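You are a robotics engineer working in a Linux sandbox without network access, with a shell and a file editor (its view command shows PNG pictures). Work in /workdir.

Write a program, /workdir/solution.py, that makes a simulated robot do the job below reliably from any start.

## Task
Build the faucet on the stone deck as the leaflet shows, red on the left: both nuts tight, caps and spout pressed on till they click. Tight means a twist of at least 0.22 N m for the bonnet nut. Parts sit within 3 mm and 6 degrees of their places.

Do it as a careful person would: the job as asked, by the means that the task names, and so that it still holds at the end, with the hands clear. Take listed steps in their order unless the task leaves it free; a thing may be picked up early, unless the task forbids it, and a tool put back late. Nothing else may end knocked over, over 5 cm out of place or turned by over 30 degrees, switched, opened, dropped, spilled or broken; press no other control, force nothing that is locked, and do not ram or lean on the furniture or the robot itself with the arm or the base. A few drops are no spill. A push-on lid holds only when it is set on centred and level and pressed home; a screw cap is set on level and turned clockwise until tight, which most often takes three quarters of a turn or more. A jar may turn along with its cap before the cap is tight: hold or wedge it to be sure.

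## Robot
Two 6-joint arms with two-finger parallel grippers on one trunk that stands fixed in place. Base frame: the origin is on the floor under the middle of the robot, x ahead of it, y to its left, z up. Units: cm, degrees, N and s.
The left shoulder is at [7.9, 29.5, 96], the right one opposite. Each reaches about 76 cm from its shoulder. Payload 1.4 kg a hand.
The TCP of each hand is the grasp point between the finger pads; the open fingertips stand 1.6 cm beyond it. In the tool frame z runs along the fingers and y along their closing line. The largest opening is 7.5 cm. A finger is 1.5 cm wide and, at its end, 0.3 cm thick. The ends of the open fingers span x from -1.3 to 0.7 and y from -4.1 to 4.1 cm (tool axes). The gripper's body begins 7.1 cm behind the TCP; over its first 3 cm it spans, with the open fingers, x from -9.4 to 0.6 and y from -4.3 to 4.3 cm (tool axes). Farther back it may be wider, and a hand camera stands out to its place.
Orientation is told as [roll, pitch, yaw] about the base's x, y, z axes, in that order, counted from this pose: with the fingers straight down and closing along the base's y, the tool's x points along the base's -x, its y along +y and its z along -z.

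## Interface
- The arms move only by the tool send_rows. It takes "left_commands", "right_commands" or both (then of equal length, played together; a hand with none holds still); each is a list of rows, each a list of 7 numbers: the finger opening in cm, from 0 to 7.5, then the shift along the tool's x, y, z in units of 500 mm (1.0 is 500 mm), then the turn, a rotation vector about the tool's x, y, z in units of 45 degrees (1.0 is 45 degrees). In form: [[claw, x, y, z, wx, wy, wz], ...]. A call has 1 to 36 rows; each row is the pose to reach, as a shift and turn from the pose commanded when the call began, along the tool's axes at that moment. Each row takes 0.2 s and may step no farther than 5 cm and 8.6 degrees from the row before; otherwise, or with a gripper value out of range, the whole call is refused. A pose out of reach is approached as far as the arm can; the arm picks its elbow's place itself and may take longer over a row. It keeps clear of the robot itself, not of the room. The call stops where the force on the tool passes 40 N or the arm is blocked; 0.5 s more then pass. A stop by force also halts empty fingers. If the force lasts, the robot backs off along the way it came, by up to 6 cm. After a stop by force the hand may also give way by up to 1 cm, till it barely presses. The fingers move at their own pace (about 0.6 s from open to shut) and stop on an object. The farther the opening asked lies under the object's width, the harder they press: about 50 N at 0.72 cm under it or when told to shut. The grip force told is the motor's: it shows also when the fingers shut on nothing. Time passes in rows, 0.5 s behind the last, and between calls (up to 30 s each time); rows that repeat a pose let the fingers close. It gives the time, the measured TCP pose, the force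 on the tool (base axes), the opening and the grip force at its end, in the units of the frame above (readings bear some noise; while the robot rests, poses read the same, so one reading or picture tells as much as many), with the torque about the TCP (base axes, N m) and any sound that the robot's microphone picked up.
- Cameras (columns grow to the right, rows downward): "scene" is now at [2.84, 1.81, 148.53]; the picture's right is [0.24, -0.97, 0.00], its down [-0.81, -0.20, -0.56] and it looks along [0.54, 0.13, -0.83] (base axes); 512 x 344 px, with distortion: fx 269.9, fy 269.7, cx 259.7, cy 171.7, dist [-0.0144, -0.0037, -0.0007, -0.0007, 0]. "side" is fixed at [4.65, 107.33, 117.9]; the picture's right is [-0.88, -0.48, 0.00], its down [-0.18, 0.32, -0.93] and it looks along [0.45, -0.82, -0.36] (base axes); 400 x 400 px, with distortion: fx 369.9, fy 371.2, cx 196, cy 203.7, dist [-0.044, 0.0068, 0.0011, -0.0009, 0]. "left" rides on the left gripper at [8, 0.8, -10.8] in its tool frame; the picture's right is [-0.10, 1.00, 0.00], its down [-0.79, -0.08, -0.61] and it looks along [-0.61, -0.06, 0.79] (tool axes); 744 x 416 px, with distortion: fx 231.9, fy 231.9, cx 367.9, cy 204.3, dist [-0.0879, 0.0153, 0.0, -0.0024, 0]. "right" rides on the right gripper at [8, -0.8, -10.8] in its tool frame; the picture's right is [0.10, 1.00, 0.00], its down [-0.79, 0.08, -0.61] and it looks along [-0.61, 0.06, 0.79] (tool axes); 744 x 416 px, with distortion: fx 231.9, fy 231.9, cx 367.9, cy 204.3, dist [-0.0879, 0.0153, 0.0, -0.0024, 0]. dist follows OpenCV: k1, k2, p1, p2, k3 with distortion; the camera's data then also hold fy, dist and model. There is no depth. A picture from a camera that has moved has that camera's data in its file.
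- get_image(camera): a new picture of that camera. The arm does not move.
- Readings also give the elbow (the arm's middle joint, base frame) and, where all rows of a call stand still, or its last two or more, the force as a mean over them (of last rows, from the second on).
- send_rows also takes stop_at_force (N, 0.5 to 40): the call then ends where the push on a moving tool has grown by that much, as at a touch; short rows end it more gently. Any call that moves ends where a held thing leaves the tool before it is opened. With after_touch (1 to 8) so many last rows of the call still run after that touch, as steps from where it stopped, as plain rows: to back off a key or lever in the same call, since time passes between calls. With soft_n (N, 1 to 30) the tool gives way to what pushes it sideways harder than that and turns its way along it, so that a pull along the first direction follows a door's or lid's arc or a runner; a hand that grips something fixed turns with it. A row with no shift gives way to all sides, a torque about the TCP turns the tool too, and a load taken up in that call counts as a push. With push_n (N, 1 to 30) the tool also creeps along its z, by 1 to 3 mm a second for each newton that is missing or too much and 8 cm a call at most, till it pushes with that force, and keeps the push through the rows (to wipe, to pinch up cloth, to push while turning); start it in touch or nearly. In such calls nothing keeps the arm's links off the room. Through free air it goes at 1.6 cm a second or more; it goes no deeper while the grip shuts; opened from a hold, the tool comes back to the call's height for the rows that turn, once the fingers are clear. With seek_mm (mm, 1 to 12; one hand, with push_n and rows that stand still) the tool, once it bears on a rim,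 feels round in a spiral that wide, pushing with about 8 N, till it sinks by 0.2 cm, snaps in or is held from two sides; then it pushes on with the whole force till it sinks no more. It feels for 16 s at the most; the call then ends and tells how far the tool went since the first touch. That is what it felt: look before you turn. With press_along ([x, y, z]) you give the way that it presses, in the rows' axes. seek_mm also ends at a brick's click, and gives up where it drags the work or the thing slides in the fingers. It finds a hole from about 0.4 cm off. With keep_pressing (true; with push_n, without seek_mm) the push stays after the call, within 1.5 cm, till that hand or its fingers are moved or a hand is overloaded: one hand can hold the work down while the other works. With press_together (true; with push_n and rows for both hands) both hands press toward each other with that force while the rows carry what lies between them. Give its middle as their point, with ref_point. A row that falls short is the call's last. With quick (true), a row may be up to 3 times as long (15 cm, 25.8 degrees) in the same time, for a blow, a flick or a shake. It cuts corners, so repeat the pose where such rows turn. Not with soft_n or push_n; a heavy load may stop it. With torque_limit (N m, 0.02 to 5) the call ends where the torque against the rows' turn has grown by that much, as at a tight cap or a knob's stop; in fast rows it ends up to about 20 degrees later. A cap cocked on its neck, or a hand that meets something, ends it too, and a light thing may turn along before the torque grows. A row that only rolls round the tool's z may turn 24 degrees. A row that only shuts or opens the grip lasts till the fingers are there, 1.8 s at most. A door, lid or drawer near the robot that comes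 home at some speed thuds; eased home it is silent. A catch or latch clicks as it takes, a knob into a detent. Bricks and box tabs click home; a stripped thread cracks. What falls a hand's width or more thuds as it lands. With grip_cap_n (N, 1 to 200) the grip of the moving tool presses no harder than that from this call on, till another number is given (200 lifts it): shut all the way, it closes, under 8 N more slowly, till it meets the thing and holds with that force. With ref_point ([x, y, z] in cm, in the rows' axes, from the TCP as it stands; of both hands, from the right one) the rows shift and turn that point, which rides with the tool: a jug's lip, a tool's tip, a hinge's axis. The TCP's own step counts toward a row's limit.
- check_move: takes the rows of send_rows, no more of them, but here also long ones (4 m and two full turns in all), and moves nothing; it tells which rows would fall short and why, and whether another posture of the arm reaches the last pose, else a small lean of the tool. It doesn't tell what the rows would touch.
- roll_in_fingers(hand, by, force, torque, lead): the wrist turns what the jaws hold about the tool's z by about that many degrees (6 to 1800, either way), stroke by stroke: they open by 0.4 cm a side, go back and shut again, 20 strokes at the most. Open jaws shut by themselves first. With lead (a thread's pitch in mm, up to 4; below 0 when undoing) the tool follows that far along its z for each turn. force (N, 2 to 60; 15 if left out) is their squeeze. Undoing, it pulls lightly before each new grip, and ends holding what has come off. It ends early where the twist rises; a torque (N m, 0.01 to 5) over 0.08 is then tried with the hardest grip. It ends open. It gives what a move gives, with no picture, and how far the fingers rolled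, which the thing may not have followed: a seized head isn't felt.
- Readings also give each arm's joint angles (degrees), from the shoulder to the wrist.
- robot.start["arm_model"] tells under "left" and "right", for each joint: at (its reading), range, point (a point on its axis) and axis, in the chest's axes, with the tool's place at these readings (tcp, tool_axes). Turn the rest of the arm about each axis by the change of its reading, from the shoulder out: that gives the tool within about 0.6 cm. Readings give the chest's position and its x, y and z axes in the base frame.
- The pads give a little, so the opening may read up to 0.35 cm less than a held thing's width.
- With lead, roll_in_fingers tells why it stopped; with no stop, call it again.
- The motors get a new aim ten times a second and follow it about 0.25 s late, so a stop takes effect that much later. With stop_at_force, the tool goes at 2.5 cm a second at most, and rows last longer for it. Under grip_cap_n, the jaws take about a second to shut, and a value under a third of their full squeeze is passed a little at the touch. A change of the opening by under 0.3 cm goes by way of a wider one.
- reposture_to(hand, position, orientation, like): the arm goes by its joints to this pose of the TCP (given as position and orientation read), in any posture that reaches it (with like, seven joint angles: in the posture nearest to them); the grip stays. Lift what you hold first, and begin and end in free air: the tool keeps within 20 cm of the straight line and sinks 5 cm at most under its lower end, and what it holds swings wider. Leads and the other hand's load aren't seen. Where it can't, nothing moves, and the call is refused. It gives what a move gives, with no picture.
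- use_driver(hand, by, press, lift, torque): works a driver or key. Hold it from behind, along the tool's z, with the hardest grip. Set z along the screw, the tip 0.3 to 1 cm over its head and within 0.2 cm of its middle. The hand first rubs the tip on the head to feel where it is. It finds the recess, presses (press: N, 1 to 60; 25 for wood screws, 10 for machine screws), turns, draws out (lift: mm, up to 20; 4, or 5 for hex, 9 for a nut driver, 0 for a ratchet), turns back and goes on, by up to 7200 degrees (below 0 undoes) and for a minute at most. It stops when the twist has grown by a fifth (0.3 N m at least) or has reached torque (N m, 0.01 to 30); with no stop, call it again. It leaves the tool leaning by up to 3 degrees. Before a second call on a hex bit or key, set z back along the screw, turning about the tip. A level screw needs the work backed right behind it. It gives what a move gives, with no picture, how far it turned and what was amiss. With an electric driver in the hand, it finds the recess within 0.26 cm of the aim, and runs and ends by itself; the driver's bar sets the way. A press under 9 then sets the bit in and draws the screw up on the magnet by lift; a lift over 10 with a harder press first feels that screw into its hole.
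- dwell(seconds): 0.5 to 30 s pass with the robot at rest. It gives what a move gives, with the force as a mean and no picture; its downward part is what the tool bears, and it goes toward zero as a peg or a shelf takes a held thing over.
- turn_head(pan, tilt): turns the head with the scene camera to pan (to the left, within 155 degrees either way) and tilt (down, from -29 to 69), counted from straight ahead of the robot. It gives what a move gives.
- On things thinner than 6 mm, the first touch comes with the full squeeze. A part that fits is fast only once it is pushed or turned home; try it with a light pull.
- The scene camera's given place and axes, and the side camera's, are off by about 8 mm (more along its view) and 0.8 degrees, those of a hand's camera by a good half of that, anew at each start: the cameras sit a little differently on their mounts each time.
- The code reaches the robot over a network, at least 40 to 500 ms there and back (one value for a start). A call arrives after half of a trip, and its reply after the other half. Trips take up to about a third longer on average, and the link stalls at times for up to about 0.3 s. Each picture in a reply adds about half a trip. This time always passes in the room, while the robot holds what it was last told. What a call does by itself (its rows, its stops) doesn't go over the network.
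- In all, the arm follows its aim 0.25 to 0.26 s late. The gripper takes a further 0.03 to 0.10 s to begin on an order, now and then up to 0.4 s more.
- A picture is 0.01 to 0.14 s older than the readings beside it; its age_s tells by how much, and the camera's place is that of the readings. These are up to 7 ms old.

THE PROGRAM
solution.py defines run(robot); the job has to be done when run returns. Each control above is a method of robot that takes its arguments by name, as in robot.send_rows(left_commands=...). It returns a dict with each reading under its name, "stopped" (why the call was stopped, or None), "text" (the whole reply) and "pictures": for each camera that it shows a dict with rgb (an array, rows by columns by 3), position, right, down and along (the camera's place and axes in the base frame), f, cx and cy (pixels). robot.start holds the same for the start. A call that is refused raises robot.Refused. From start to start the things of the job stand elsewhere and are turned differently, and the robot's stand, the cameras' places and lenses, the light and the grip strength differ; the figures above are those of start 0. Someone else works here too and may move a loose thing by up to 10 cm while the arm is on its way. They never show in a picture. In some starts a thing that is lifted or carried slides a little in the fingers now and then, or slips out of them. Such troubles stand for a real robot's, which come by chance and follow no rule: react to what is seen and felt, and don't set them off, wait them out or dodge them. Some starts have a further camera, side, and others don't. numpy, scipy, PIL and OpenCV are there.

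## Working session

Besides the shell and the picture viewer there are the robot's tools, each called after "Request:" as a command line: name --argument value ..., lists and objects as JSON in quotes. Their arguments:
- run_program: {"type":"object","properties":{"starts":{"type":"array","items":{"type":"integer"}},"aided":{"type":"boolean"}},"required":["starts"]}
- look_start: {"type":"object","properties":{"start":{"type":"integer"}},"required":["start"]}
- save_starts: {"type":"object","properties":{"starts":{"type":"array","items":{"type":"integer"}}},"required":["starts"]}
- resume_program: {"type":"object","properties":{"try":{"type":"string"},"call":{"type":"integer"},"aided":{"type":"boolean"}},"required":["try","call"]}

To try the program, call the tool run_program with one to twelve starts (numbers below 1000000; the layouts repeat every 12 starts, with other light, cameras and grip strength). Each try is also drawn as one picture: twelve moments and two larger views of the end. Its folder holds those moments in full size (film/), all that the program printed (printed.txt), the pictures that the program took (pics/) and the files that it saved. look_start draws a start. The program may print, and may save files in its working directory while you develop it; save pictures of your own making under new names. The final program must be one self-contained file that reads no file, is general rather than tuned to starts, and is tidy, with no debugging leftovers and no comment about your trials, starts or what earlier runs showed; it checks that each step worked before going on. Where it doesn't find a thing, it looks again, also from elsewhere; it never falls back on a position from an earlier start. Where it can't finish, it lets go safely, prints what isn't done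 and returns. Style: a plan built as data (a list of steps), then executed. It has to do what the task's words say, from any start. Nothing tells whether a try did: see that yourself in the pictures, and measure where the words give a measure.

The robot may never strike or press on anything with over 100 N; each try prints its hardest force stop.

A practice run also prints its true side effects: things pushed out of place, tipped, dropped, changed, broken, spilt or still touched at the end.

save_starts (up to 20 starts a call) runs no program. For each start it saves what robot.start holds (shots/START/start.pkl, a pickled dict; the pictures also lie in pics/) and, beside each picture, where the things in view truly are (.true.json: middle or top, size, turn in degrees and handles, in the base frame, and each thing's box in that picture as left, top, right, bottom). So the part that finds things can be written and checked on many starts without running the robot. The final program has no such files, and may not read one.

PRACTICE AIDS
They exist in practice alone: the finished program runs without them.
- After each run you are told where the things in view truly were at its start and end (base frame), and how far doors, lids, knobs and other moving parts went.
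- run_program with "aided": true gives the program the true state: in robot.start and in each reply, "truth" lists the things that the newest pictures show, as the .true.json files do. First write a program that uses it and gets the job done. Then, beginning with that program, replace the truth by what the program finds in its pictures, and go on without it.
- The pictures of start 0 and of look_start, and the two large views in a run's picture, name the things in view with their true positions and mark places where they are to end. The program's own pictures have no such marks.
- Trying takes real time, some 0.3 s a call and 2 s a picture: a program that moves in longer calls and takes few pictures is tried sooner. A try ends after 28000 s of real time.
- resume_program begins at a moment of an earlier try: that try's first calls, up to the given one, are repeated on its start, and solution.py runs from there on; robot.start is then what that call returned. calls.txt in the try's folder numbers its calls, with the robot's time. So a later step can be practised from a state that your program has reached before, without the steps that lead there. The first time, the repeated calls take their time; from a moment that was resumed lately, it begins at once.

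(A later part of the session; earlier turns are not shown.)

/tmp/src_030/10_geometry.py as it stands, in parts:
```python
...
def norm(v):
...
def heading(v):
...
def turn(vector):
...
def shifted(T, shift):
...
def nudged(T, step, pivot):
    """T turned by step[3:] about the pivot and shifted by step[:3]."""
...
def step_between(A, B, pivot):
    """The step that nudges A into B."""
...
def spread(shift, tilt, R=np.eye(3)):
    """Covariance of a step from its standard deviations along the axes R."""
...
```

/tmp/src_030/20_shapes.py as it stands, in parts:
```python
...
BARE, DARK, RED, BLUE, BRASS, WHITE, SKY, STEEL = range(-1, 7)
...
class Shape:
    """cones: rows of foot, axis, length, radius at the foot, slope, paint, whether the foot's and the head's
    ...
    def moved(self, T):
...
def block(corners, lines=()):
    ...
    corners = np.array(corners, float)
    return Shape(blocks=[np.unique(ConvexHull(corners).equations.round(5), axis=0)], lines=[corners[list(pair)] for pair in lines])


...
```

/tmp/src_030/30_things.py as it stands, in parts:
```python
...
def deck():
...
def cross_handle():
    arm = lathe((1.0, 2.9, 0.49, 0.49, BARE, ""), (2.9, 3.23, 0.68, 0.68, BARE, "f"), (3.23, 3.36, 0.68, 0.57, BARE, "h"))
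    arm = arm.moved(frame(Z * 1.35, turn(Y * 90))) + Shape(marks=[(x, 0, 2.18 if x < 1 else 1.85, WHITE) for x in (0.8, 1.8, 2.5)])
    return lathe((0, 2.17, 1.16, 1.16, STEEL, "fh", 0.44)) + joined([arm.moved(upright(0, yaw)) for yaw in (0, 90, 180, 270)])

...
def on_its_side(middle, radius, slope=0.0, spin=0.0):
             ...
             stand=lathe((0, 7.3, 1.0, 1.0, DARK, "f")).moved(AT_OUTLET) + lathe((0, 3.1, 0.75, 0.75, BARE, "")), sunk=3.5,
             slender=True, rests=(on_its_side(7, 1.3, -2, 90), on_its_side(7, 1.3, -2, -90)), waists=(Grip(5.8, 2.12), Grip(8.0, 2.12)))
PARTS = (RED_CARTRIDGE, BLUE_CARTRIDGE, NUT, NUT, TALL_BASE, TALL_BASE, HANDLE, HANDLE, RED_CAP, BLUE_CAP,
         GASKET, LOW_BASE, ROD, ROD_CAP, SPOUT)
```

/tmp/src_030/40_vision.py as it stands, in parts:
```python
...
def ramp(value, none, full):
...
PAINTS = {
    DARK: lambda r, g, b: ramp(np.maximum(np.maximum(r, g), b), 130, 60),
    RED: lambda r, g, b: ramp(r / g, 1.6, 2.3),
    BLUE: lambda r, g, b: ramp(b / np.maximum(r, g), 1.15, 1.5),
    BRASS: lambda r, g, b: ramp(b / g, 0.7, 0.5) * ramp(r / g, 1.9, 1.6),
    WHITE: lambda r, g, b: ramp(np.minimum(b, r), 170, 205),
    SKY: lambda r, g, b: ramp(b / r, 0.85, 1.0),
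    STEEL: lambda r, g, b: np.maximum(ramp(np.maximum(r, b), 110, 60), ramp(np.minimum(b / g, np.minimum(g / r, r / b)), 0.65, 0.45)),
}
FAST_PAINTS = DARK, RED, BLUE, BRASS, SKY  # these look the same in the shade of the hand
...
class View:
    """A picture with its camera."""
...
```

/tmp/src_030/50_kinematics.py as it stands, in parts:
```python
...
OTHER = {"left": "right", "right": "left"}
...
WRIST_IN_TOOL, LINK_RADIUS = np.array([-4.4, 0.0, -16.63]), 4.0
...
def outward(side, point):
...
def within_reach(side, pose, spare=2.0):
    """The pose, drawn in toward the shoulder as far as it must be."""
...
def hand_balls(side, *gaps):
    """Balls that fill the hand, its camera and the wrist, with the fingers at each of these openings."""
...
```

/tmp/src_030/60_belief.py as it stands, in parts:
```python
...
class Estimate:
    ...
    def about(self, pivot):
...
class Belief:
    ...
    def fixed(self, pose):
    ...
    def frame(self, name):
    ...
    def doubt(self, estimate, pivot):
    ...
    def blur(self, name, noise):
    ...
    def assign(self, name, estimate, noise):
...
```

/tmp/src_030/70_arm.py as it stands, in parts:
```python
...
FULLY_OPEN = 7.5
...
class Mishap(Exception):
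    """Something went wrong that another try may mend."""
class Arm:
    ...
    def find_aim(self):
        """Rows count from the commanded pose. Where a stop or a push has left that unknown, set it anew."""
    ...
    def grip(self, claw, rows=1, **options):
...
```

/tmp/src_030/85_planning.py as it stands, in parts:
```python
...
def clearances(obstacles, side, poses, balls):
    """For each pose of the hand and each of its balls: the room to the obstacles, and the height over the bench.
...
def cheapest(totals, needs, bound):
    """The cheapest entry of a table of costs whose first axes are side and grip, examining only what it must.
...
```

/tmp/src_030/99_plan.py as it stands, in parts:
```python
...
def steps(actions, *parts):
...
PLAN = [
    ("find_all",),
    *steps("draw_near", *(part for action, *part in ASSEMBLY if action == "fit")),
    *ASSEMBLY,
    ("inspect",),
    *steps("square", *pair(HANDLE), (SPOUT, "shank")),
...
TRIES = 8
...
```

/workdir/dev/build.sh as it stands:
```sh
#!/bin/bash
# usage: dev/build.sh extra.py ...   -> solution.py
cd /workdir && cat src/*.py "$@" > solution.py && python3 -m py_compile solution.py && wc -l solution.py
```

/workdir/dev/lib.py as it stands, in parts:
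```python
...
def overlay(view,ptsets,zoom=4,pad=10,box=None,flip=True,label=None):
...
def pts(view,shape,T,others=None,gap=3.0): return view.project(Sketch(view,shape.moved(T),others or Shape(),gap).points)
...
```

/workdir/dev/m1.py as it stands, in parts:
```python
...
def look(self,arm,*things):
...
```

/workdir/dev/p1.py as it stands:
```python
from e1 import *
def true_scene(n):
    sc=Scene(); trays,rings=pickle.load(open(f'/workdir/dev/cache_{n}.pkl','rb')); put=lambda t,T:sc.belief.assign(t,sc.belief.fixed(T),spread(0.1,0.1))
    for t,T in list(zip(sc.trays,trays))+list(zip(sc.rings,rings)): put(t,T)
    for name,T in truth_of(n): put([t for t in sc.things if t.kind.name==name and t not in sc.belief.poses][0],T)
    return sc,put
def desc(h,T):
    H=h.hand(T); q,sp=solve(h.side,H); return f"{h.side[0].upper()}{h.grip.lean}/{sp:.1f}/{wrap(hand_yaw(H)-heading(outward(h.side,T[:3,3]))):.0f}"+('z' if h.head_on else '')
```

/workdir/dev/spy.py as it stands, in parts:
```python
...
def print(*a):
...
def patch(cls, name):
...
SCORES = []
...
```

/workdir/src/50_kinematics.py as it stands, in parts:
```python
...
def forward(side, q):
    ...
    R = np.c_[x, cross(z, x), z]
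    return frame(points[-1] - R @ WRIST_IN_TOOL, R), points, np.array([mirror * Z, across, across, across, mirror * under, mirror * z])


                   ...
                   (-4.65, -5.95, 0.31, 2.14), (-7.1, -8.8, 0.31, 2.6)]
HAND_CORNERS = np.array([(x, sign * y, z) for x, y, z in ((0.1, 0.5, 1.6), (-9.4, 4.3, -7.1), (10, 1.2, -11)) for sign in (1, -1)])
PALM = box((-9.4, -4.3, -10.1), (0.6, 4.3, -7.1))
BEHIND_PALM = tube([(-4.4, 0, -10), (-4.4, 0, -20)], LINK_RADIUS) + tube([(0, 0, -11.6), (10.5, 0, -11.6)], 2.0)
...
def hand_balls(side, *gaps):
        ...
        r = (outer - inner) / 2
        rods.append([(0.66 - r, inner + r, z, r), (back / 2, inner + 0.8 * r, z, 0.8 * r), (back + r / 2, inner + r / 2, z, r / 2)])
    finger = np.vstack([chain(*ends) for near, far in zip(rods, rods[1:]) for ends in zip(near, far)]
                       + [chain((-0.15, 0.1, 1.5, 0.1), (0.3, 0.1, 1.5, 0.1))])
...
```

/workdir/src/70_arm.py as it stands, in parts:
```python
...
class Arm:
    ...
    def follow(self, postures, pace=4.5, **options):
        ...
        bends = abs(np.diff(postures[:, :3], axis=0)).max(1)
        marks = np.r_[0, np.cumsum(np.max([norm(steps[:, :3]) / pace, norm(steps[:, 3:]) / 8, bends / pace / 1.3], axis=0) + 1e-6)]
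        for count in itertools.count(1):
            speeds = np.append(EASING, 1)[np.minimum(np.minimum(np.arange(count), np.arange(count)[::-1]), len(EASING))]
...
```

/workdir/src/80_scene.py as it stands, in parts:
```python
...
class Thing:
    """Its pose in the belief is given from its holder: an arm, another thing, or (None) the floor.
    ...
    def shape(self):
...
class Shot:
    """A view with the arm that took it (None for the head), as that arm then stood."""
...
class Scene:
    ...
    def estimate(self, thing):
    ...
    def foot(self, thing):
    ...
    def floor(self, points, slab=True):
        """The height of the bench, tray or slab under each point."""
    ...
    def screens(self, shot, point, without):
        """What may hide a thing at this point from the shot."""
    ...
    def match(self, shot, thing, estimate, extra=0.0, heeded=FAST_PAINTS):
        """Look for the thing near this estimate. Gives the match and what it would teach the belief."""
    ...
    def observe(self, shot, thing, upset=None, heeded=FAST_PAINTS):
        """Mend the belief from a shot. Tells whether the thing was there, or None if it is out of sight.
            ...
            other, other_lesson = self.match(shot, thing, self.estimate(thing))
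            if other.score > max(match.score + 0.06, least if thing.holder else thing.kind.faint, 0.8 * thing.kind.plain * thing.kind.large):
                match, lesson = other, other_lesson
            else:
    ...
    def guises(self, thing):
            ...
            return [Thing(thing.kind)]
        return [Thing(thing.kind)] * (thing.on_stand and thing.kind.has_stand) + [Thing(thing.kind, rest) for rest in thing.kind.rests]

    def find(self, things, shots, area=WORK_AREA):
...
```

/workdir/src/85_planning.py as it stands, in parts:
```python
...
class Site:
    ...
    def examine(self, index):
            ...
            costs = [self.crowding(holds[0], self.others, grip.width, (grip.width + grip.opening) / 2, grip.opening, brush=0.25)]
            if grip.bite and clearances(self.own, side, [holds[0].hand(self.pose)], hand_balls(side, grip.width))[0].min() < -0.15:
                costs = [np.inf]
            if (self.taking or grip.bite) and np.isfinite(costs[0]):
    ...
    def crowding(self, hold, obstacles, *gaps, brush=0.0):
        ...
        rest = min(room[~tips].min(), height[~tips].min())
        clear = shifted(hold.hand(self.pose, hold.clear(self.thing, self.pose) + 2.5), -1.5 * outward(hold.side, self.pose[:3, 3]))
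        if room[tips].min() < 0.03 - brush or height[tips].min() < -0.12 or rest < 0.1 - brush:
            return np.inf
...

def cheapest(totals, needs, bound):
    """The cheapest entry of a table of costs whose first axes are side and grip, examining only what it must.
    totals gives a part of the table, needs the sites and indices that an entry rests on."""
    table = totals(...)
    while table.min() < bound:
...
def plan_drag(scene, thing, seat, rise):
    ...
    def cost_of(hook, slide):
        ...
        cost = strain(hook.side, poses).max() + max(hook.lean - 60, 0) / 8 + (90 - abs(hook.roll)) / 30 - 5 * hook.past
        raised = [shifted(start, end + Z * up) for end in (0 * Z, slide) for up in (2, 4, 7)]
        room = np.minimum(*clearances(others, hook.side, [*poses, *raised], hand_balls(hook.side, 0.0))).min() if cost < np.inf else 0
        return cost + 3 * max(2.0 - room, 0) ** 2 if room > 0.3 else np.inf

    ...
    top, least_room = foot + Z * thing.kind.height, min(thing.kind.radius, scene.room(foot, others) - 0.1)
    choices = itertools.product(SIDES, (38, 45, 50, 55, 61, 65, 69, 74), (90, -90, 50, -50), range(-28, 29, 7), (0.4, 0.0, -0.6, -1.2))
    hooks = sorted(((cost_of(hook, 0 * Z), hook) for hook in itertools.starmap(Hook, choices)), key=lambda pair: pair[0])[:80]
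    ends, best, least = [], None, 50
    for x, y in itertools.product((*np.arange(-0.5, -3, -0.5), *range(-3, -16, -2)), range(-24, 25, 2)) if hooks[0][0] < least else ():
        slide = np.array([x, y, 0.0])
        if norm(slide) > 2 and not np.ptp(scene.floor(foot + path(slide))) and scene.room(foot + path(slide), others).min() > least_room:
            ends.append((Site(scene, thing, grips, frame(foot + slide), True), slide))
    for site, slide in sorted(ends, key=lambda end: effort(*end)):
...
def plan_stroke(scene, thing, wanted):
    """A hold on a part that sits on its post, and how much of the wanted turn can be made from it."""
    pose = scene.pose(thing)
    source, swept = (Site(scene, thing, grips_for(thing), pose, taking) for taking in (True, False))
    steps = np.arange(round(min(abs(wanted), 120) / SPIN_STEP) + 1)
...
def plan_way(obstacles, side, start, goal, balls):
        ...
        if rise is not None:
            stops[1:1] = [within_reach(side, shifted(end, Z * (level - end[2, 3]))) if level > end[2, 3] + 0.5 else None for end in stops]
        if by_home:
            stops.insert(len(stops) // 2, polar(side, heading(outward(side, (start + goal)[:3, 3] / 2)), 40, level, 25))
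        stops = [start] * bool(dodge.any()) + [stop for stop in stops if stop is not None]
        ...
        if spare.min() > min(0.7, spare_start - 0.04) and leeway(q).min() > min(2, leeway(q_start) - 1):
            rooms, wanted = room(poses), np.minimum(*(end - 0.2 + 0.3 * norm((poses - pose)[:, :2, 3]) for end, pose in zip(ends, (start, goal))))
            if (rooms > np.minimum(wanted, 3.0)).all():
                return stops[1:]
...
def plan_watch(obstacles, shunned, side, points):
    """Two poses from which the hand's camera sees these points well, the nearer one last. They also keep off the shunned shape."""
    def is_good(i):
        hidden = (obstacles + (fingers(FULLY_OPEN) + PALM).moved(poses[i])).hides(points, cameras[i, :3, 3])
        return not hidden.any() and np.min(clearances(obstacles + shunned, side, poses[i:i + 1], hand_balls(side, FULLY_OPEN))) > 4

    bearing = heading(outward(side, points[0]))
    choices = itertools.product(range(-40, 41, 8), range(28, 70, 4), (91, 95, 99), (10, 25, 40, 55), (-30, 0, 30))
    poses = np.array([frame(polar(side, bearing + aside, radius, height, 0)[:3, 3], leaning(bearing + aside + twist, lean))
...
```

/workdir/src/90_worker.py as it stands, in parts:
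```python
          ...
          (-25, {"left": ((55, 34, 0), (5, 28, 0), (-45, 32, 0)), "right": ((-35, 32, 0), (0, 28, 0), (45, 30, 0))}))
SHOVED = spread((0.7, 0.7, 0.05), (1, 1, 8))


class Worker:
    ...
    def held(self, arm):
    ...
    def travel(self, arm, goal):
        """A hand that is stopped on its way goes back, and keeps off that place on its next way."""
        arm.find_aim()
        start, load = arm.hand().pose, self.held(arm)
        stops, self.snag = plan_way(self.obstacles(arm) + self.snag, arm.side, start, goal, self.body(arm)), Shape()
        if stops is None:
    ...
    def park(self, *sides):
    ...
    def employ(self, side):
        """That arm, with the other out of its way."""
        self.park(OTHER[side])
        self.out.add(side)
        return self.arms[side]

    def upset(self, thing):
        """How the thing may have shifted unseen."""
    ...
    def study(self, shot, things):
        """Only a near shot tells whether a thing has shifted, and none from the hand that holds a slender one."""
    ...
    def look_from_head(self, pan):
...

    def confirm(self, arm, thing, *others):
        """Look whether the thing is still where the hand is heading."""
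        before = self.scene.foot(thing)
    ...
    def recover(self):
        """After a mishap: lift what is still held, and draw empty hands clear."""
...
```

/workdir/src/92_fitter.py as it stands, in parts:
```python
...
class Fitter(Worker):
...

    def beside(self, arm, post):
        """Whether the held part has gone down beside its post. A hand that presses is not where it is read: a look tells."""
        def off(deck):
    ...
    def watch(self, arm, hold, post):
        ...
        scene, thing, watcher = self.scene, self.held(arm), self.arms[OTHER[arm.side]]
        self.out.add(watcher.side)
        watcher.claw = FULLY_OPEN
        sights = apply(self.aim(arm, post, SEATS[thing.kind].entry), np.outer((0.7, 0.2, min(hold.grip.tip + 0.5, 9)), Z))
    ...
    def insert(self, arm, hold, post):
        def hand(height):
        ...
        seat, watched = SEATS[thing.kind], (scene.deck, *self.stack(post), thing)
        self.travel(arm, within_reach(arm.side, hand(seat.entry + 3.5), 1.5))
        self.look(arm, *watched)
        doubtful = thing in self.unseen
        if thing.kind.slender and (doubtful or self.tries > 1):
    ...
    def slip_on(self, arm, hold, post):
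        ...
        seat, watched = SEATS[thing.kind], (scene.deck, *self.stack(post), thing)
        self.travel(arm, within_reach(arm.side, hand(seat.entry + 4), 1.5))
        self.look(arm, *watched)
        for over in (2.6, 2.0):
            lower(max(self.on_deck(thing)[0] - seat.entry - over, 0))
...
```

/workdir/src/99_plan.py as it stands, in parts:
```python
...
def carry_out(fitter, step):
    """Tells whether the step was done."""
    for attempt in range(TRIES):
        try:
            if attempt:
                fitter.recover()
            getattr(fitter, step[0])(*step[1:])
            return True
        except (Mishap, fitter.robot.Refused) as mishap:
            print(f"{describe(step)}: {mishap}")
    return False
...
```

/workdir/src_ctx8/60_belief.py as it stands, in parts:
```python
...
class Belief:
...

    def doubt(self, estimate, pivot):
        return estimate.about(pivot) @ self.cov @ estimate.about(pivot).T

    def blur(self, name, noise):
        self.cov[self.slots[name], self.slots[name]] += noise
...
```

```bash
cd /workdir; cat > /tmp/e3.py <<'EOF'
def sub(path, old, new):
    path = "src/" + path
    s = open(path).read(); assert s.count(old) == 1, (path, old, s.count(old)); open(path, "w").write(s.replace(old, new))

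sub("60_belief.py", '''    def doubt(self, estimate, pivot):
        return estimate.about(pivot) @ self.cov @ estimate.about(pivot).T

''', "")
sub("20_shapes.py", '''    return Shape(blocks=[np.unique(ConvexHull(corners).equations.round(5), axis=0)], lines=[corners[list(pair)] for pair in lines])
''', '''    planes = np.unique(ConvexHull(corners).equations.round(5), axis=0)
    return Shape(blocks=[planes], lines=[corners[list(pair)] for pair in lines])
''')
sub("30_things.py", '''    arm = arm.moved(frame(Z * 1.35, turn(Y * 90))) + Shape(marks=[(x, 0, 2.18 if x < 1 else 1.85, WHITE) for x in (0.8, 1.8, 2.5)])
''', '''    glints = Shape(marks=[(0.8, 0, 2.18, WHITE), (1.8, 0, 1.85, WHITE), (2.5, 0, 1.85, WHITE)])
    arm = arm.moved(frame(Z * 1.35, turn(Y * 90))) + glints
''')
sub("30_things.py", '''on_its_side(7, 1.3, -2, -90)), waists=''', '''on_its_side(7, 1.3, -2, -90)),
             waists=''')
sub("40_vision.py", '''ramp(np.maximum(r, b), 110, 60), ramp(np.minimum(b / g''', '''ramp(np.maximum(r, b), 110, 60),
                                      ramp(np.minimum(b / g''')
sub("50_kinematics.py", '''    return frame(points[-1] - R @ WRIST_IN_TOOL, R), points, np.array([mirror * Z, across, across, across, mirror * under, mirror * z])
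''', '''    axes = np.array([mirror * Z, across, across, across, mirror * under, mirror * z])
    return frame(points[-1] - R @ WRIST_IN_TOOL, R), points, axes
''')
sub("50_kinematics.py", '''(10, 1.2, -11)) for sign in (1, -1)])''', '''(10, 1.2, -11))
                         for sign in (1, -1)])''')
sub("50_kinematics.py", '''0.8 * r), (back + r / 2, inner''', '''0.8 * r),
                     (back + r / 2, inner''')
sub("70_arm.py", '''        marks = np.r_[0, np.cumsum(np.max([norm(steps[:, :3]) / pace, norm(steps[:, 3:]) / 8, bends / pace / 1.3], axis=0) + 1e-6)]
''', '''        lengths = np.max([norm(steps[:, :3]) / pace, norm(steps[:, 3:]) / 8, bends / pace / 1.3], axis=0)
        marks = np.r_[0, np.cumsum(lengths + 1e-6)]
''')
sub("80_scene.py", '''            if other.score > max(match.score + 0.06, least if thing.holder else thing.kind.faint, 0.8 * thing.kind.plain * thing.kind.large):
''', '''            convincing = max(least if thing.holder else thing.kind.faint, 0.8 * thing.kind.plain * thing.kind.large)
            if other.score > max(match.score + 0.06, convincing):
''')
sub("80_scene.py", '''        return [Thing(thing.kind)] * (thing.on_stand and thing.kind.has_stand) + [Thing(thing.kind, rest) for rest in thing.kind.rests]
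''', '''        loose = [Thing(thing.kind, rest) for rest in thing.kind.rests]
        return [Thing(thing.kind), *loose] if thing.on_stand and thing.kind.has_stand else loose
''')
sub("85_planning.py", '''            if grip.bite and clearances(self.own, side, [holds[0].hand(self.pose)], hand_balls(side, grip.width))[0].min() < -0.15:
''', '''            hand = holds[0].hand(self.pose)
            if grip.bite and clearances(self.own, side, [hand], hand_balls(side, grip.width))[0].min() < -0.15:
''')
sub("85_planning.py", '''        clear = shifted(hold.hand(self.pose, hold.clear(self.thing, self.pose) + 2.5), -1.5 * outward(hold.side, self.pose[:3, 3]))
''', '''        clear = hold.hand(self.pose, hold.clear(self.thing, self.pose) + 2.5)
        clear = shifted(clear, -1.5 * outward(hold.side, self.pose[:3, 3]))
''')
sub("85_planning.py", '''        raised = [shifted(start, end + Z * up) for end in (0 * Z, slide) for up in (2, 4, 7)]
        room = np.minimum(*clearances(others, hook.side, [*poses, *raised], hand_balls(hook.side, 0.0))).min() if cost < np.inf else 0
''', '''        if cost == np.inf:
            return cost
        raised = [shifted(start, end + Z * up) for end in (0 * Z, slide) for up in (2, 4, 7)]
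        room = np.minimum(*clearances(others, hook.side, [*poses, *raised], hand_balls(hook.side, 0.0))).min()
''')
sub("85_planning.py", '''(90, -90, 50, -50), range(-28, 29, 7), (0.4''', '''(90, -90, 50, -50), range(-28, 29, 7),
                                (0.4''')
sub("85_planning.py", '''    for x, y in itertools.product((*np.arange(-0.5, -3, -0.5), *range(-3, -16, -2)), range(-24, 25, 2)) if hooks[0][0] < least else ():
        slide = np.array([x, y, 0.0])
        if norm(slide) > 2 and not np.ptp(scene.floor(foot + path(slide))) and scene.room(foot + path(slide), others).min() > least_room:
''', '''    if hooks[0][0] >= least:
        return None
    for x, y in itertools.product((*np.arange(-0.5, -3, -0.5), *range(-3, -16, -2)), range(-24, 25, 2)):
        slide = np.array([x, y, 0.0])
        track = foot + path(slide)
        if norm(slide) > 2 and not np.ptp(scene.floor(track)) and scene.room(track, others).min() > least_room:
''')
sub("85_planning.py", '''    pose = scene.pose(thing)
    source, swept =''', '''    def totals(where):
        worst_passed = np.maximum.accumulate(swept.costs[where][..., passed], -1)
        return np.maximum(source.costs[where][..., None], worst_passed) + shortfall

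    def needs(side, grip, i, k):
        return [(source, (side, grip, i))] + [(swept, (side, grip, j)) for j in passed[i, k:0:-1]]

    pose = scene.pose(thing)
    source, swept =''')
sub("85_planning.py", '''cheapest(
        lambda where: np.maximum(source.costs[where][..., None], np.maximum.accumulate(swept.costs[where][..., passed], -1)) + shortfall,
        lambda side, grip, i, k: [(source, (side, grip, i))] + [(swept, (side, grip, j)) for j in passed[i, k:0:-1]], 40)
''', '''cheapest(totals, needs, 40)
''')
sub("85_planning.py", '''            stops[1:1] = [within_reach(side, shifted(end, Z * (level - end[2, 3]))) if level > end[2, 3] + 0.5 else None for end in stops]
''', '''            stops[1:1] = [within_reach(side, shifted(end, Z * (level - end[2, 3]))) if level > end[2, 3] + 0.5 else None
                          for end in stops]
''')
sub("85_planning.py", '''            rooms, wanted = room(poses), np.minimum(*(end - 0.2 + 0.3 * norm((poses - pose)[:, :2, 3]) for end, pose in zip(ends, (start, goal))))
''', '''            rooms = room(poses)
            wanted = np.minimum(*(end - 0.2 + 0.3 * norm((poses - pose)[:, :2, 3]) for end, pose in zip(ends, (start, goal))))
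''')
sub("85_planning.py", '''the nearer one last. They also keep off the shunned shape."""''', '''the nearer one last.
    They also keep off the shunned shape."""''')
sub("85_planning.py", '''        return not hidden.any() and np.min(clearances(obstacles + shunned, side, poses[i:i + 1], hand_balls(side, FULLY_OPEN))) > 4

    bearing = heading(outward(side, points[0]))
''', '''        return not hidden.any() and np.min(clearances(obstacles + shunned, side, poses[i:i + 1], balls)) > 4

    bearing, balls = heading(outward(side, points[0])), hand_balls(side, FULLY_OPEN)
''')

# travel marks the arm as out; the deck is followed when it has been moved
sub("90_worker.py", '''        arm.find_aim()
        start, load =''', '''        arm.find_aim()
        self.out.add(arm.side)
        start, load =''')
sub("90_worker.py", '''        self.park(OTHER[side])
        self.out.add(side)
''', '''        self.park(OTHER[side])
''')
sub("92_fitter.py", '''        self.out.add(watcher.side)
''', "")
sub("90_worker.py", '''SHOVED = spread((0.7, 0.7, 0.05), (1, 1, 8))
''', '''SHOVED, CARRIED_OFF = spread((0.7, 0.7, 0.05), (1, 1, 8)), spread((5, 5, 0.01), (0.05, 0.05, 8))
''')
sub("90_worker.py", '''    def confirm(self, arm, thing, *others):
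''', '''    def follow_deck(self):
        """Look from the head whether the deck has been moved, with all that is on it."""
        shot = self.look_from_head(0)
        self.study(shot, self.scene.trays)
        self.scene.observe(shot, self.scene.deck, CARRIED_OFF)

    def confirm(self, arm, thing, *others):
''')
sub("99_plan.py", '''    """Tells whether the step was done."""
    for attempt in range(TRIES):
        try:
            if attempt:
                fitter.recover()
            getattr(fitter, step[0])(*step[1:])
            return True
        except (Mishap, fitter.robot.Refused) as mishap:
''', '''    """Tells whether the step was done. Whatever goes wrong, the hands are drawn clear and it is tried anew."""
    for attempt in range(TRIES):
        try:
            if attempt:
                fitter.recover()
            if attempt and fitter.scene.deck in fitter.unseen:
                fitter.follow_deck()
            getattr(fitter, step[0])(*step[1:])
            return True
        except Exception as mishap:
''')
EOF
python3 /tmp/e3.py; awk 'length > 130 {print FILENAME":"FNR": "$0}' src/*.py; cat dev/lk.py; cat dev/lib.py | head -30; cat dev/y3.py
```

```text
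from lib import *
import io
def loads(data):
    class U(pickle.Unpickler):
        def persistent_load(s,k): return None if k=='robot' else globals_[k]
        def find_class(s,m,n):
            return globals_[n] if n in globals_ and m.split('.')[0] not in('numpy','builtins','scipy','functools') else super().find_class(m,n)
    return U(io.BytesIO(data)).load()
import lib; globals_=vars(lib)
def look(run,call):
    d=loads(open(f'/workdir/runs/{run}/looks/{call:04d}.pkl','rb').read())
    d['pic']['rgb']=cv2.imdecode(d['pic']['rgb'],1)[...,::-1]
    w=d['worker']; arm=w.arms[d['side']]; d['shot']=Shot(View(d['pic']),arm,arm.q,arm.gap); d['arm']=arm
    return d
import glob, pickle, json, time, sys, os
os.environ['OPENBLAS_NUM_THREADS']='1'
def _load(upto):
    for f in sorted(glob.glob('/workdir/src/*.py')):
        if int(os.path.basename(f)[:2])<=upto: exec(compile(open(f).read(),f,'exec'),globals())
_load(99)
np.set_printoptions(precision=2,suppress=True,linewidth=200)
def overlay(view,ptsets,zoom=4,pad=10,box=None,flip=True,label=None):
    allp=np.vstack(ptsets) if len(ptsets) else None
    if box is None: box=np.r_[allp.min(0)-pad,allp.max(0)+pad]
    x0,y0,x1,y1=[int(v) for v in box]; w,h=view.size
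    x0,y0,x1,y1=max(x0,0),max(y0,0),min(x1,w),min(y1,h)
    im=cv2.resize(np.clip(view.exposed()[y0:y1,x0:x1,::-1],0,255).astype(np.uint8),None,fx=zoom,fy=zoom,interpolation=cv2.INTER_CUBIC)
    for P,col in zip(ptsets,[(0,255,0),(255,0,255),(255,255,0),(0,0,255)]*9):
        for u,v in P: cv2.circle(im,(int(round((u-x0+.5)*zoom-.5)),int(round((v-y0+.5)*zoom-.5))),1 if zoom>=3 else 0,col,-1)
    if flip: im=im[::-1,::-1].copy()
    if label: cv2.putText(im,label,(3,14),0,0.45,(0,0,0),3); cv2.putText(im,label,(3,14),0,0.45,(0,255,255),1)
    return im
def pts(view,shape,T,others=None,gap=3.0): return view.project(Sketch(view,shape.moved(T),others or Shape(),gap).points)
def tile(ims,W=1400):
    rows=[];row=[];w=0
    for im in ims:
        if row and w+im.shape[1]>W: rows.append(row);row=[];w=0
        row.append(im);w+=im.shape[1]
    rows.append(row); out=[]
    W=max(sum(i.shape[1] for i in r) for r in rows)
    for r in rows:
        h=max(i.shape[0] for i in r); x=np.hstack([np.pad(i,((0,h-i.shape[0]),(0,0),(0,0))) for i in r]); out.append(np.pad(x,((0,0),(0,W-x.shape[1]),(0,0))))
    return np.vstack(out)
ONLY = lambda start, index, step: index == 0 or step[1:2] in ((ROD,), (ROD_CAP,)) and index < 36
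```

```bash
cd /workdir; for d in runs/028_* runs/030_*; do echo -n "$d: looks $(grep -c 'look\[' $d/trace.txt) dT $(grep -c ' d:T' $d/trace.txt) dF $(grep -c ' d:F' $d/trace.txt) "; awk '/^  (insert|slip_on)/{f=1; next} f&&/look\[/{f=0; if ($2 ~ /^d:F/) printf "[%s %s] ", $1, $2; else if ($2 !~ /^d:/) n++} END{print "none", n}' $d/trace.txt; done; grep "^STEP" runs/030_start54/trace.txt | sed -n '20,34p'
```

```text
runs/028_start48: looks 128 dT 80 dF 3 none 2
runs/028_start49: looks 148 dT 67 dF 6 [look[515] d:F.39/.40] [look[610] d:F.41/.41] none 2
runs/028_start50: looks 139 dT 81 dF 1 none 2
runs/028_start51: looks 108 dT 58 dF 0 none 4
runs/028_start52: looks 125 dT 68 dF 8 [look[308] d:F.40/.40] [look[432] d:F.38/.36] [look[530] d:F.38/.42] none 2
runs/028_start53: looks 131 dT 63 dF 3 none 4
runs/030_start54: looks 135 dT 90 dF 0 none 2
runs/030_start55: looks 124 dT 76 dF 0 none 2
runs/030_start56: looks 127 dT 83 dF 0 none 2
runs/030_start57: looks 140 dT 87 dF 1 none 3
runs/030_start58: looks 132 dT 80 dF 0 none 1
runs/030_start59: looks 147 dT 88 dF 0 none 2
STEP 34 press_home cross handle cold call 379 t 793.6 cpu 115
STEP 35 square cross handle cold call 379 t 793.6 cpu 115
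STEP 36 fit red index cap hot call 379 t 793.6 cpu 115
STEP 37 press_home red index cap hot call 408 t 839.9 cpu 118
STEP 38 fit blue index cap cold call 408 t 839.9 cpu 118
STEP 39 press_home blue index cap cold call 441 t 892.2 cpu 121
STEP 40 fit gasket shank call 441 t 892.2 cpu 121
STEP 41 press_home gasket shank call 473 t 945.0 cpu 124
STEP 42 fit low base shank call 473 t 945.0 cpu 124
STEP 43 press_home low base shank call 508 t 999.0 cpu 128
STEP 44 fit lift rod guide call 508 t 999.0 cpu 128
STEP 45 press_home lift rod guide call 539 t 1053.9 cpu 130
STEP 46 fit white rod cap guide call 539 t 1053.9 cpu 130
STEP 47 press_home white rod cap guide call 577 t 1114.5 cpu 132
STEP 48 fit spout shank call 577 t 1114.5 cpu 132
```

```bash
cd /workdir; cat > /tmp/e4.py <<'EOF'
def sub(path, old, new):
    path = "src/" + path
    s = open(path).read(); assert s.count(old) == 1, (path, old, s.count(old)); open(path, "w").write(s.replace(old, new))
sub("92_fitter.py", '''    def beside(self, arm, post):
''', '''    def hover(self, arm, goal, post):
        """Bring the held part over its post, and look at both."""
        self.travel(arm, within_reach(arm.side, goal, 1.5))
        self.look(arm, self.scene.deck, *self.stack(post), self.held(arm))
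        if self.scene.deck in self.unseen and self.tries == 1:
            raise Mishap("the deck is not where it was")

    def beside(self, arm, post):
''')
sub("92_fitter.py", '''        self.travel(arm, within_reach(arm.side, hand(seat.entry + 3.5), 1.5))
        self.look(arm, *watched)
''', '''        self.hover(arm, hand(seat.entry + 3.5), post)
''')
sub("92_fitter.py", '''        self.travel(arm, within_reach(arm.side, hand(seat.entry + 4), 1.5))
        self.look(arm, *watched)
''', '''        self.hover(arm, hand(seat.entry + 4), post)
''')
EOF
python3 /tmp/e4.py; cat > dev/y5.py <<'EOF'
RESUME = ("030_start54", 40)
Worker.snag = Shape()
PERTURB = {40: (0, 8, 0), 42: (-2.5, 1, 0), 44: (-4, -5, 0), 46: (0, -3, 0), 48: (-3, 6, 0)}
_carry_out = carry_out
def carry_out(fitter, step):
    sc = fitter.scene
    sc.last_seen = {t: p if np.ndim(p) == 2 else frame(p) for t, p in sc.last_seen.items()}
    i = PLAN.index(step) if step in PLAN else -1
    if i in PERTURB:
        d = PERTURB.pop(i); print("  PERTURB", d, sc.foot(sc.deck)); sc.belief.poses[sc.deck] = shifted(sc.belief.poses[sc.deck], d)
    return _carry_out(fitter, step)
@patch(Worker, "follow_deck")
def _(old, self):
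    SCORES.clear(); old(self); print("  followed", [round(s[1], 2) for s in SCORES], self.scene.foot(self.scene.deck))
EOF
dev/build.sh dev/spy.py dev/y5.py; cd dev; python3 m1.py 2 2>&1 | tail -3
```

```text
2632 solution.py
2 2 calls 520 pics 125 t 1135 cpu 29 minspare 2.03 spout 10.6 R78/4.2/-44; watch l 31@-35/6 24@-71/19
```

Request:
resume_program --try "030_start54" --call 441 --aided true

```text
start 54: the program ran to its end; ended at 1853 s after 492 calls; force stops 0; side effects: none; picture: runs/031_start54/film.png
truly, at the start (base frame, cm): faucet deck middle [53.8, 8.1, 80.2], turned -92.0 degrees; red cartridge middle [32.0, 48.6, 78.3], turned 73.0 degrees; tall handle base middle [33.1, 17.4, 76.3], turned 135.0 degrees; cross handle middle [58.2, 30.8, 75.6], turned -152.0 degrees; blue cartridge middle [58.0, -24.6, 78.3], turned 41.0 degrees; tall handle base middle [34.3, -19.7, 76.7], turned -10.0 degrees; cross handle middle [33.4, 6.3, 75.1], turned -66.0 degrees; spout gasket middle [55.0, 43.5, 75.5], turned -90.0 degrees; low spout base middle [40.3, 45.6, 75.4], turned 10.0 degrees; lift rod middle [40.9, -32.4, 79.1], turned -91.0 degrees; bonnet nut middle [45.0, 37.0, 75.3], turned 37.0 degrees; red index cap middle [39.1, 55.3, 74.8], turned -152.0 degrees; bonnet nut middle [51.2, -22.3, 75.3], turned -138.0 degrees; blue index cap middle [44.8, -26.2, 75.1], turned 102.0 degrees; gooseneck spout middle [52.8, -32.1, 81.4], turned -91.0 degrees; white rod cap middle [47.8, -41.6, 75.1], turned -178.0 degrees
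truly, at the end (base frame, cm): faucet deck middle [53.9, 8.1, 80.2], turned -92.0 degrees; red cartridge middle [53.3, 18.3, 84.5], turned 23.0 degrees; tall handle base middle [53.4, 18.3, 82.9], turned 172.0 degrees; cross handle middle [53.4, 18.3, 86.5], turned -83.0 degrees; blue cartridge middle [52.6, -2.0, 84.5], turned 67.0 degrees; tall handle base middle [52.6, -2.0, 82.9], turned 32.0 degrees; cross handle middle [52.6, -2.0, 86.5], turned -91.0 degrees; spout gasket middle [55.3, 43.3, 75.5], turned -88.0 degrees; low spout base middle [41.1, 11.2, 75.1], turned -154.0 degrees; lift rod middle [36.0, 5.0, 74.3], turned -65.0 degrees; bonnet nut middle [53.3, 18.3, 82.7], turned -3.0 degrees; red index cap middle [53.3, 18.3, 88.5], turned -70.0 degrees; bonnet nut middle [52.6, -2.0, 82.7], turned -134.0 degrees; blue index cap middle [52.6, -2.0, 88.4], turned 131.0 degrees; gooseneck spout middle [52.8, -32.1, 81.4], turned -91.0 degrees; white rod cap middle [47.8, -41.6, 75.1], turned -178.0 degrees
END [40, 43, 45] calls 933 t 1853.3 cpu 93
```

```bash
cd /workdir; cut -c1-190 runs/031_start54/trace.txt | grep -vE "crept|shut gap|align\[" | head -70
```

```text
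STEP 40 fit gasket shank call 441 t 0 cpu 2
  PERTURB (0, 8, 0) [53.18  8.44 73.83]
  approach gasket at [53.98 43.77 75.15] left lean 36 tip -0.45 off 1 spare 14.7
    look[444] d:F.18/.23 t:T.97 eh:T.96 g:T.88 err [-0.06 -8.08  0.08] tilt 0/0
    look[446] g:T.83 err [-0.04 -8.07  0.06] tilt 0/0
    look[453] g:T.78 err [-0.01 -7.93  0.17] tilt 0/1 deckpos [-0.04 35.42] foot -1.8
  insert left lean 36 tip -0.45 off 8 spare 15.3
    look[457] d:F.13/.19 g:T.79 err [-0.17 -7.81 -0.01] tilt 0/1 deckpos [-1.38  7.86] foot 9.5
fit gasket shank: the deck is not where it was
  followed [np.float64(0.99), np.float64(1.01), np.float64(0.25), np.float64(0.32)] [53.19 16.44 73.83]
  insert left lean 36 tip -0.45 off 8 spare 15.3
    look[463] d:F.15/.22 g:T.79 err [-0.11 -7.95  0.02] tilt 0/1 deckpos [-1.48  7.95] foot 9.2
    look[465] d:F.17/.21 g:T.80 err [-0.16 -7.82 -0.32] tilt 4/2 deckpos [-0.38  7.89] foot 8.5
fit gasket shank: the left hand fell short
  followed [np.float64(0.99), np.float64(1.01), np.float64(0.25), np.float64(0.31)] [53.19 16.43 73.83]
  insert left lean 36 tip -0.45 off 8 spare 15.3
    look[473] d:F.15/.19 g:T.78 err [-0.08 -7.9  -0.09] tilt 4/2 deckpos [-1.38  7.96] foot 9.1
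    look[475] d:F.19/.22 g:T.80 err [-0.09 -7.8  -0.28] tilt 2/2 deckpos [-0.38  7.89] foot 8.7
fit gasket shank: the left hand fell short
  followed [np.float64(0.99), np.float64(1.01), np.float64(0.26), np.float64(0.28)] [53.19 16.43 73.83]
  set_down at [54.03 43.79 75.13] tilt 0 left lean 36 tip -0.45 off 1 spare 14.6
    look[483] d:F.15/.23 g:T.56/.80 err [ 0.19 -7.96 -0.13] tilt 6/6 deckpos [-0.33 35.21] foot -2.0
    press[485] 3  F [-6.3 -1.5  7.2] gap 5.2 foot [ 0.56 27.44 -5.46]
  searched[489] gasket: truth [([55.1, 43.4, 75.5], 0)] (array([53.98, 43.51, 75.29]), '', 'err [-0.2  -8.24  0.21] tilt 0/1')
  approach gasket at [53.98 43.51 75.29] left lean 36 tip -0.45 off 1 spare 15.0
    look[495] d:F.16/.25 t:T.97 eh:T.96 g:T.89 err [-0.12 -8.1   0.13] tilt 0/0
    look[497] g:T.82 err [-0.07 -8.09  0.11] tilt 0/1
    look[505] g:T.79 err [ 0.01 -7.93  0.09] tilt 0/1 deckpos [ 0.07 35.22] foot -1.9
  insert left lean 36 tip -0.45 off 8 spare 15.3
    look[509] d:F.15/.18 g:T.81 err [-0.2  -7.91 -0.07] tilt 0/1 deckpos [-1.38  7.86] foot 9.4
fit gasket shank: the deck is not where it was
  followed [np.float64(0.99), np.float64(1.01), np.float64(0.26), np.float64(0.29)] [53.18 16.44 73.84]
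  insert left lean 36 tip -0.45 off 8 spare 15.3
    look[515] d:F.15/.20 g:T.80 err [-0.15 -7.98 -0.06] tilt 0/1 deckpos [-1.48  8.05] foot 9.1
    look[517] d:F.17/.18 g:T.79 err [-0.06 -7.9  -0.36] tilt 4/2 deckpos [-0.38  7.99] foot 8.6
fit gasket shank: the left hand fell short
  followed [np.float64(0.99), np.float64(1.01), np.float64(0.25), np.float64(0.28)] [53.18 16.44 73.85]
  insert left lean 36 tip -0.45 off 8 spare 15.3
    look[525] d:F.15/.20 g:T.56/.79 err [ 0.11 -7.98 -0.03] tilt 5/6 deckpos [-1.68  8.05] foot 9.0
    look[527] d:F.18/.20 g:T.86 err [ 0.01 -8.05 -0.22] tilt 4/3 deckpos [-0.08  8.1 ] foot 8.4
fit gasket shank: the left hand fell short
  followed [np.float64(0.99), np.float64(1.01), np.float64(0.25), np.float64(0.31)] [53.19 16.44 73.85]
  set_down at [54.1  43.66 75.19] tilt 1 left lean 36 tip -0.45 off 10 spare 14.2
    look[535] d:F.18/.24 g:T.76 err [-0.06 -8.05 -0.02] tilt 6/3 deckpos [-0.13 35.12] foot -2.3
    press[537] 3  F [-2.7  0.3  8.6] gap 5.2 foot [ 0.57 27.26 -5.37]
  searched[541] gasket: truth [([55.4, 43.4, 75.5], 0)] (array([54.1 , 43.52, 75.28]), '', 'err [-0.37 -8.24  0.19] tilt 0/1')
  approach gasket at [54.1  43.52 75.28] left lean 36 tip -0.45 off 2 spare 14.9
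    look[547] d:F.20/.24 t:T.85 eh:T.97 g:T.89 err [-0.29 -8.12  0.08] tilt 0/1
    look[549] g:T.81 err [-0.23 -8.09  0.04] tilt 0/0
    look[556] g:T.79 err [ 0.   -7.93  0.1 ] tilt 0/1 deckpos [ 0.27 35.23] foot -1.9
  insert left lean 36 tip -0.45 off 8 spare 15.3
    look[560] d:F.16/.18 g:T.80 err [-0.07 -7.98 -0.04] tilt 0/1 deckpos [-1.28  8.06] foot 9.4
fit gasket shank: the deck is not where it was
  followed [np.float64(0.99), np.float64(1.01), np.float64(0.25), np.float64(0.31)] [53.18 16.45 73.86]
  insert left lean 36 tip -0.45 off 8 spare 15.3
    look[566] d:F.15/.20 g:T.79 err [-0.07 -7.97 -0.09] tilt 1/1 deckpos [-1.58  7.95] foot 9.3
    look[568] d:F.18/.20 g:T.78 err [-0.06 -7.82 -0.24] tilt 3/2 deckpos [-0.48  7.89] foot 8.6
fit gasket shank: the left hand fell short
FAILED 40
  set_down at [54.23 43.68 75.14] tilt 0 left lean 36 tip -0.45 off 5 spare 14.4
    look[574] d:F.14/.24 g:T.55/.80 err [ 0.23 -7.82  0.02] tilt 6/6 deckpos [ 0.07 35.12] foot -2.1
    press[576] 3  F [-5.5 -1.   5.9] gap 5.2 foot [ 0.7  27.29 -5.46]
STEP 41 press_home gasket shank call 581 t 1143.6 cpu 16
STEP 42 fit low base shank call 581 t 1143.6 cpu 16
  PERTURB (-2.5, 1, 0) [53.18 16.45 73.86]
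  approach low base at [39.4  45.86 74.42] left lean 30 tip 0.3 off 16 spare 24.5
    look[583] d:F.09/.10 t:T.89 lb:T.92 err [ 2.28 -8.95  0.12] tilt 0/1
    look[585] lb:T.93 err [ 2.29 -8.96  0.11] tilt 0/1
    look[593] lb:T.93 err [ 2.41 -8.9   0.14] tilt 0/1 deckpos [-14.8   36.91] foot -2.6
  insert left lean 30 tip 0.3 off 7 spare 15.0
```

```bash
cd /workdir; ls -l --time-style=full-iso /tmp/e1.py /tmp/e3.py /tmp/e4.py runs/031_start54/state_40.pkl runs/031_start54/state_end.pkl | awk '{print $7, $9}'; ls runs/031_start54/pics | grep scene | head -4; cat > dev/f1.py <<'EOF'
from lk import *
d = look('031_start54', 457); w = d['worker']; sc = w.scene
f = sorted(glob.glob('/workdir/runs/031_start54/pics/*scene*.png'))
f = [x for x in f if os.path.exists(x[:-4] + '.json')]
print(f[:3])
p = json.load(open(f[1][:-4] + '.json')); print(p.keys())
p['rgb'] = cv2.imread(f[1])[..., ::-1]
shot = Shot(View(p)); pose = shot.view.pose
sc.belief.assign("head", sc.belief.fixed(pose), spread((0.7, 0.7, 1.2), 0.7, pose[:3, :3]))
for t in sc.trays: sc.observe(shot, t)
true = shifted(sc.pose(sc.deck), (0, -8, 0))
for sh in ((0,0,0),(0,2,0),(0,4,0),(0,8,0),(-3,0,0),(-6,3,0)):
    sc.belief.poses[sc.deck] = shifted(true, sh)
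    for heeded in (FAST_PAINTS, PAINTS):
        m, _ = sc.match(shot, sc.deck, sc.estimate(sc.deck), CARRIED_OFF, heeded)
        print(sh, round(m.score, 2), round(m.share, 2), (m.pose - true)[:3, 3], end=' | ')
    print()
sc.belief.poses[sc.deck] = true
cv2.imwrite('/tmp/a.png', overlay(shot.view, [pts(shot.view, sc.deck.shape, true, sc.screens(shot, true[:3,3], sc.deck))], 5, 30, flip=False))
EOF
cd dev; python3 f1.py
```

```text
08:17:23.163641426 /tmp/e1.py
08:20:50.119632132 /tmp/e3.py
08:21:27.571630450 /tmp/e4.py
08:46:50.019562078 runs/031_start54/state_40.pkl
09:19:18.479079061 runs/031_start54/state_end.pkl
512_scene.json
512_scene.png
522_scene.json
522_scene.png
['/workdir/runs/031_start54/pics/512_scene.png', '/workdir/runs/031_start54/pics/522_scene.png', '/workdir/runs/031_start54/pics/532_scene.png']
dict_keys(['position', 'right', 'down', 'along', 'f', 'cx', 'cy', 'fy', 'dist', 'model', 'age_s'])
(0, 0, 0) 0.69 0.57 [-0.34  0.02  0.37] | (0, 0, 0) 0.72 0.57 [-0.34  0.02  0.37] | 
(0, 2, 0) 0.41 0.77 [-0.3   0.02  0.31] | (0, 2, 0) 0.49 0.77 [-0.3   0.02  0.31] | 
(0, 4, 0) 0.33 0.96 [-0.27  0.02  0.25] | (0, 4, 0) 0.4 0.96 [-0.28  0.02  0.26] | 
(0, 8, 0) 0.32 0.84 [-0.31 -0.02  0.3 ] | (0, 8, 0) 0.4 0.84 [-0.31 -0.02  0.3 ] | 
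(-3, 0, 0) 0.68 0.6 [-0.33  0.02  0.36] | (-3, 0, 0) 0.71 0.6 [-0.33  0.02  0.36] | 
(-6, 3, 0) 0.31 0.89 [-0.26  0.03  0.28] | (-6, 3, 0) 0.39 0.89 [-0.26  0.03  0.28] | 
```

```bash
cd /workdir; cat > /tmp/e5.py <<'EOF'
def sub(path, old, new):
    path = "src/" + path
    s = open(path).read(); assert s.count(old) == 1, (path, old, s.count(old)); open(path, "w").write(s.replace(old, new))
sub("90_worker.py", '''        shot = self.look_from_head(0)
        self.study(shot, self.scene.trays)
        self.scene.observe(shot, self.scene.deck, CARRIED_OFF)
''', '''        def score(pose):
            scene.belief.poses[deck] = pose
            return scene.match(shot, deck, scene.estimate(deck))[0].score

        scene, deck, shot = self.scene, self.scene.deck, self.look_from_head(0)
        self.study(shot, scene.trays)
        before, foot = scene.pose(deck), scene.foot(deck)
        match, _ = scene.match(shot, deck, scene.estimate(deck), CARRIED_OFF)
        moved = nudged(before, step_between(before, match.pose, foot) * (1, 1, 0, 0, 0, 1), foot)
        if score(moved) > score(before) + 0.15:
            scene.belief.poses[deck] = moved
            scene.belief.blur(deck, self.upset(deck))
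            scene.observe(shot, deck)
''')
EOF
python3 /tmp/e5.py; cat > dev/f1.py <<'EOF'
from lk import *
f = sorted(glob.glob('/workdir/runs/031_start54/pics/*scene*.png'))
p = json.load(open(f[1][:-4] + '.json')); p['rgb'] = cv2.imread(f[1])[..., ::-1]
def head(self, pan):
    shot = Shot(View(p)); pose = shot.view.pose
    self.scene.belief.assign("head", self.scene.belief.fixed(pose), spread((0.7, 0.7, 1.2), 0.7, pose[:3, :3])); return shot
Worker.look_from_head = head
for sh in ((0,0,0),(0,1,0),(0,2,0),(0,4,0),(0,8,0),(-3,0,0),(-6,3,0),(7,-7,0),(0,-10,0),(-10,0,0)):
    d = look('031_start54', 457); w = d['worker']; sc = w.scene
    true = shifted(sc.pose(sc.deck), (0, -8, 0)); sc.belief.poses[sc.deck] = shifted(true, sh)
    w.follow_deck(); e1 = step_between(true, sc.pose(sc.deck), true[:3, 3])
    w.unseen.add(sc.deck); w.study(d['shot'], [sc.deck])
    print(sh, e1, sc.deck in w.unseen, step_between(true, sc.pose(sc.deck), true[:3, 3]))
EOF
cd dev; python3 f1.py; cd ..; for d in runs/030_*; do ls -l --time-style=full-iso $d/state_0.pkl $d/state_end.pkl | awk '{printf "%s ", substr($7,1,8)}'; echo; done
```

```text
(0, 0, 0) [ 0. -0.  0.  0. -0. -0.] False [ 0.   -0.01 -0.   -0.   -0.   -0.01]
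(0, 1, 0) [ 0.  1.  0.  0. -0. -0.] False [-0.01  0.16 -0.   -0.01  0.    0.14]
(0, 2, 0) [-0.19 -0.03  0.    0.   -0.    0.15] False [-0.05  0.08  0.   -0.01 -0.    0.07]
(0, 4, 0) [-0.2   0.02  0.    0.   -0.    0.15] False [-0.05  0.09  0.   -0.01  0.    0.08]
(0, 8, 0) [-0.2   0.02  0.    0.   -0.    0.15] False [-0.06  0.09  0.   -0.01 -0.    0.09]
(-3, 0, 0) [-0.2   0.02  0.    0.   -0.    0.15] False [-0.06  0.09  0.   -0.01 -0.    0.09]
(-6, 3, 0) [-0.19  0.03  0.    0.   -0.    0.14] False [-0.05  0.09  0.   -0.01  0.    0.08]
(7, -7, 0) [-0.19  0.02  0.    0.   -0.    0.15] False [-0.05  0.09  0.   -0.01 -0.    0.08]
(0, -10, 0) [-0.2   0.03  0.    0.   -0.    0.16] False [-0.05  0.09  0.   -0.01  0.    0.08]
(-10, 0, 0) [-0.19  0.02  0.    0.   -0.    0.14] False [-0.05  0.09  0.   -0.01  0.    0.08]
07:12:29 07:53:50 
07:12:29 07:59:32 
07:12:30 07:53:34 
07:13:23 07:59:47 
07:12:29 07:53:28 
07:13:28 08:11:30 
```

```bash
cd /workdir; dev/build.sh; cp solution.py /tmp/final_a.py; rm -rf /tmp/src_032; cp -r src /tmp/src_032; cd dev; (python3 m1.py 5 2>&1 | tail -2) & (python3 m1.py 8 2>&1 | tail -2); wait; cd ..; tail -32 solution.py; grep -n "open(\|pickle\|truth" solution.py; df -h /workdir | tail -1
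```

```text
2411 solution.py
5 5 calls 539 pics 131 t 1178 cpu 28 minspare 2.02 spout 10.6 R78/5.6/-6; watch l 22@-8/20 21@-61/10
8 8 calls 517 pics 125 t 1150 cpu 31 minspare 1.77 spout 10.6 R71/6.4/-45; watch l 31@-36/14 24@-88/27
    *steps("press_home", *pair(RED_CAP, BLUE_CAP), (ROD_CAP, "guide"), (SPOUT, "shank")),
]
TRIES = 8


def describe(step):
    return " ".join(getattr(word, "name", word) for word in step)


def carry_out(fitter, step):
    """Tells whether the step was done. Whatever goes wrong, the hands are drawn clear and it is tried anew."""
    for attempt in range(TRIES):
        try:
            if attempt:
                fitter.recover()
            if attempt and fitter.scene.deck in fitter.unseen:
                fitter.follow_deck()
            getattr(fitter, step[0])(*step[1:])
            return True
        except Exception as mishap:
            print(f"{describe(step)}: {mishap}")
    return False


def run(robot):
    fitter = Fitter(robot)
    left = list(itertools.dropwhile(lambda step: carry_out(fitter, step), PLAN))
    if left:
        with contextlib.suppress(Mishap, robot.Refused):
            fitter.recover()
    carry_out(fitter, ("stand_clear",))
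    print("Not done: " + "; ".join(map(describe, left)) if left else "The faucet is built.")
/dev/vda        252G   12G   70G  14% /
```

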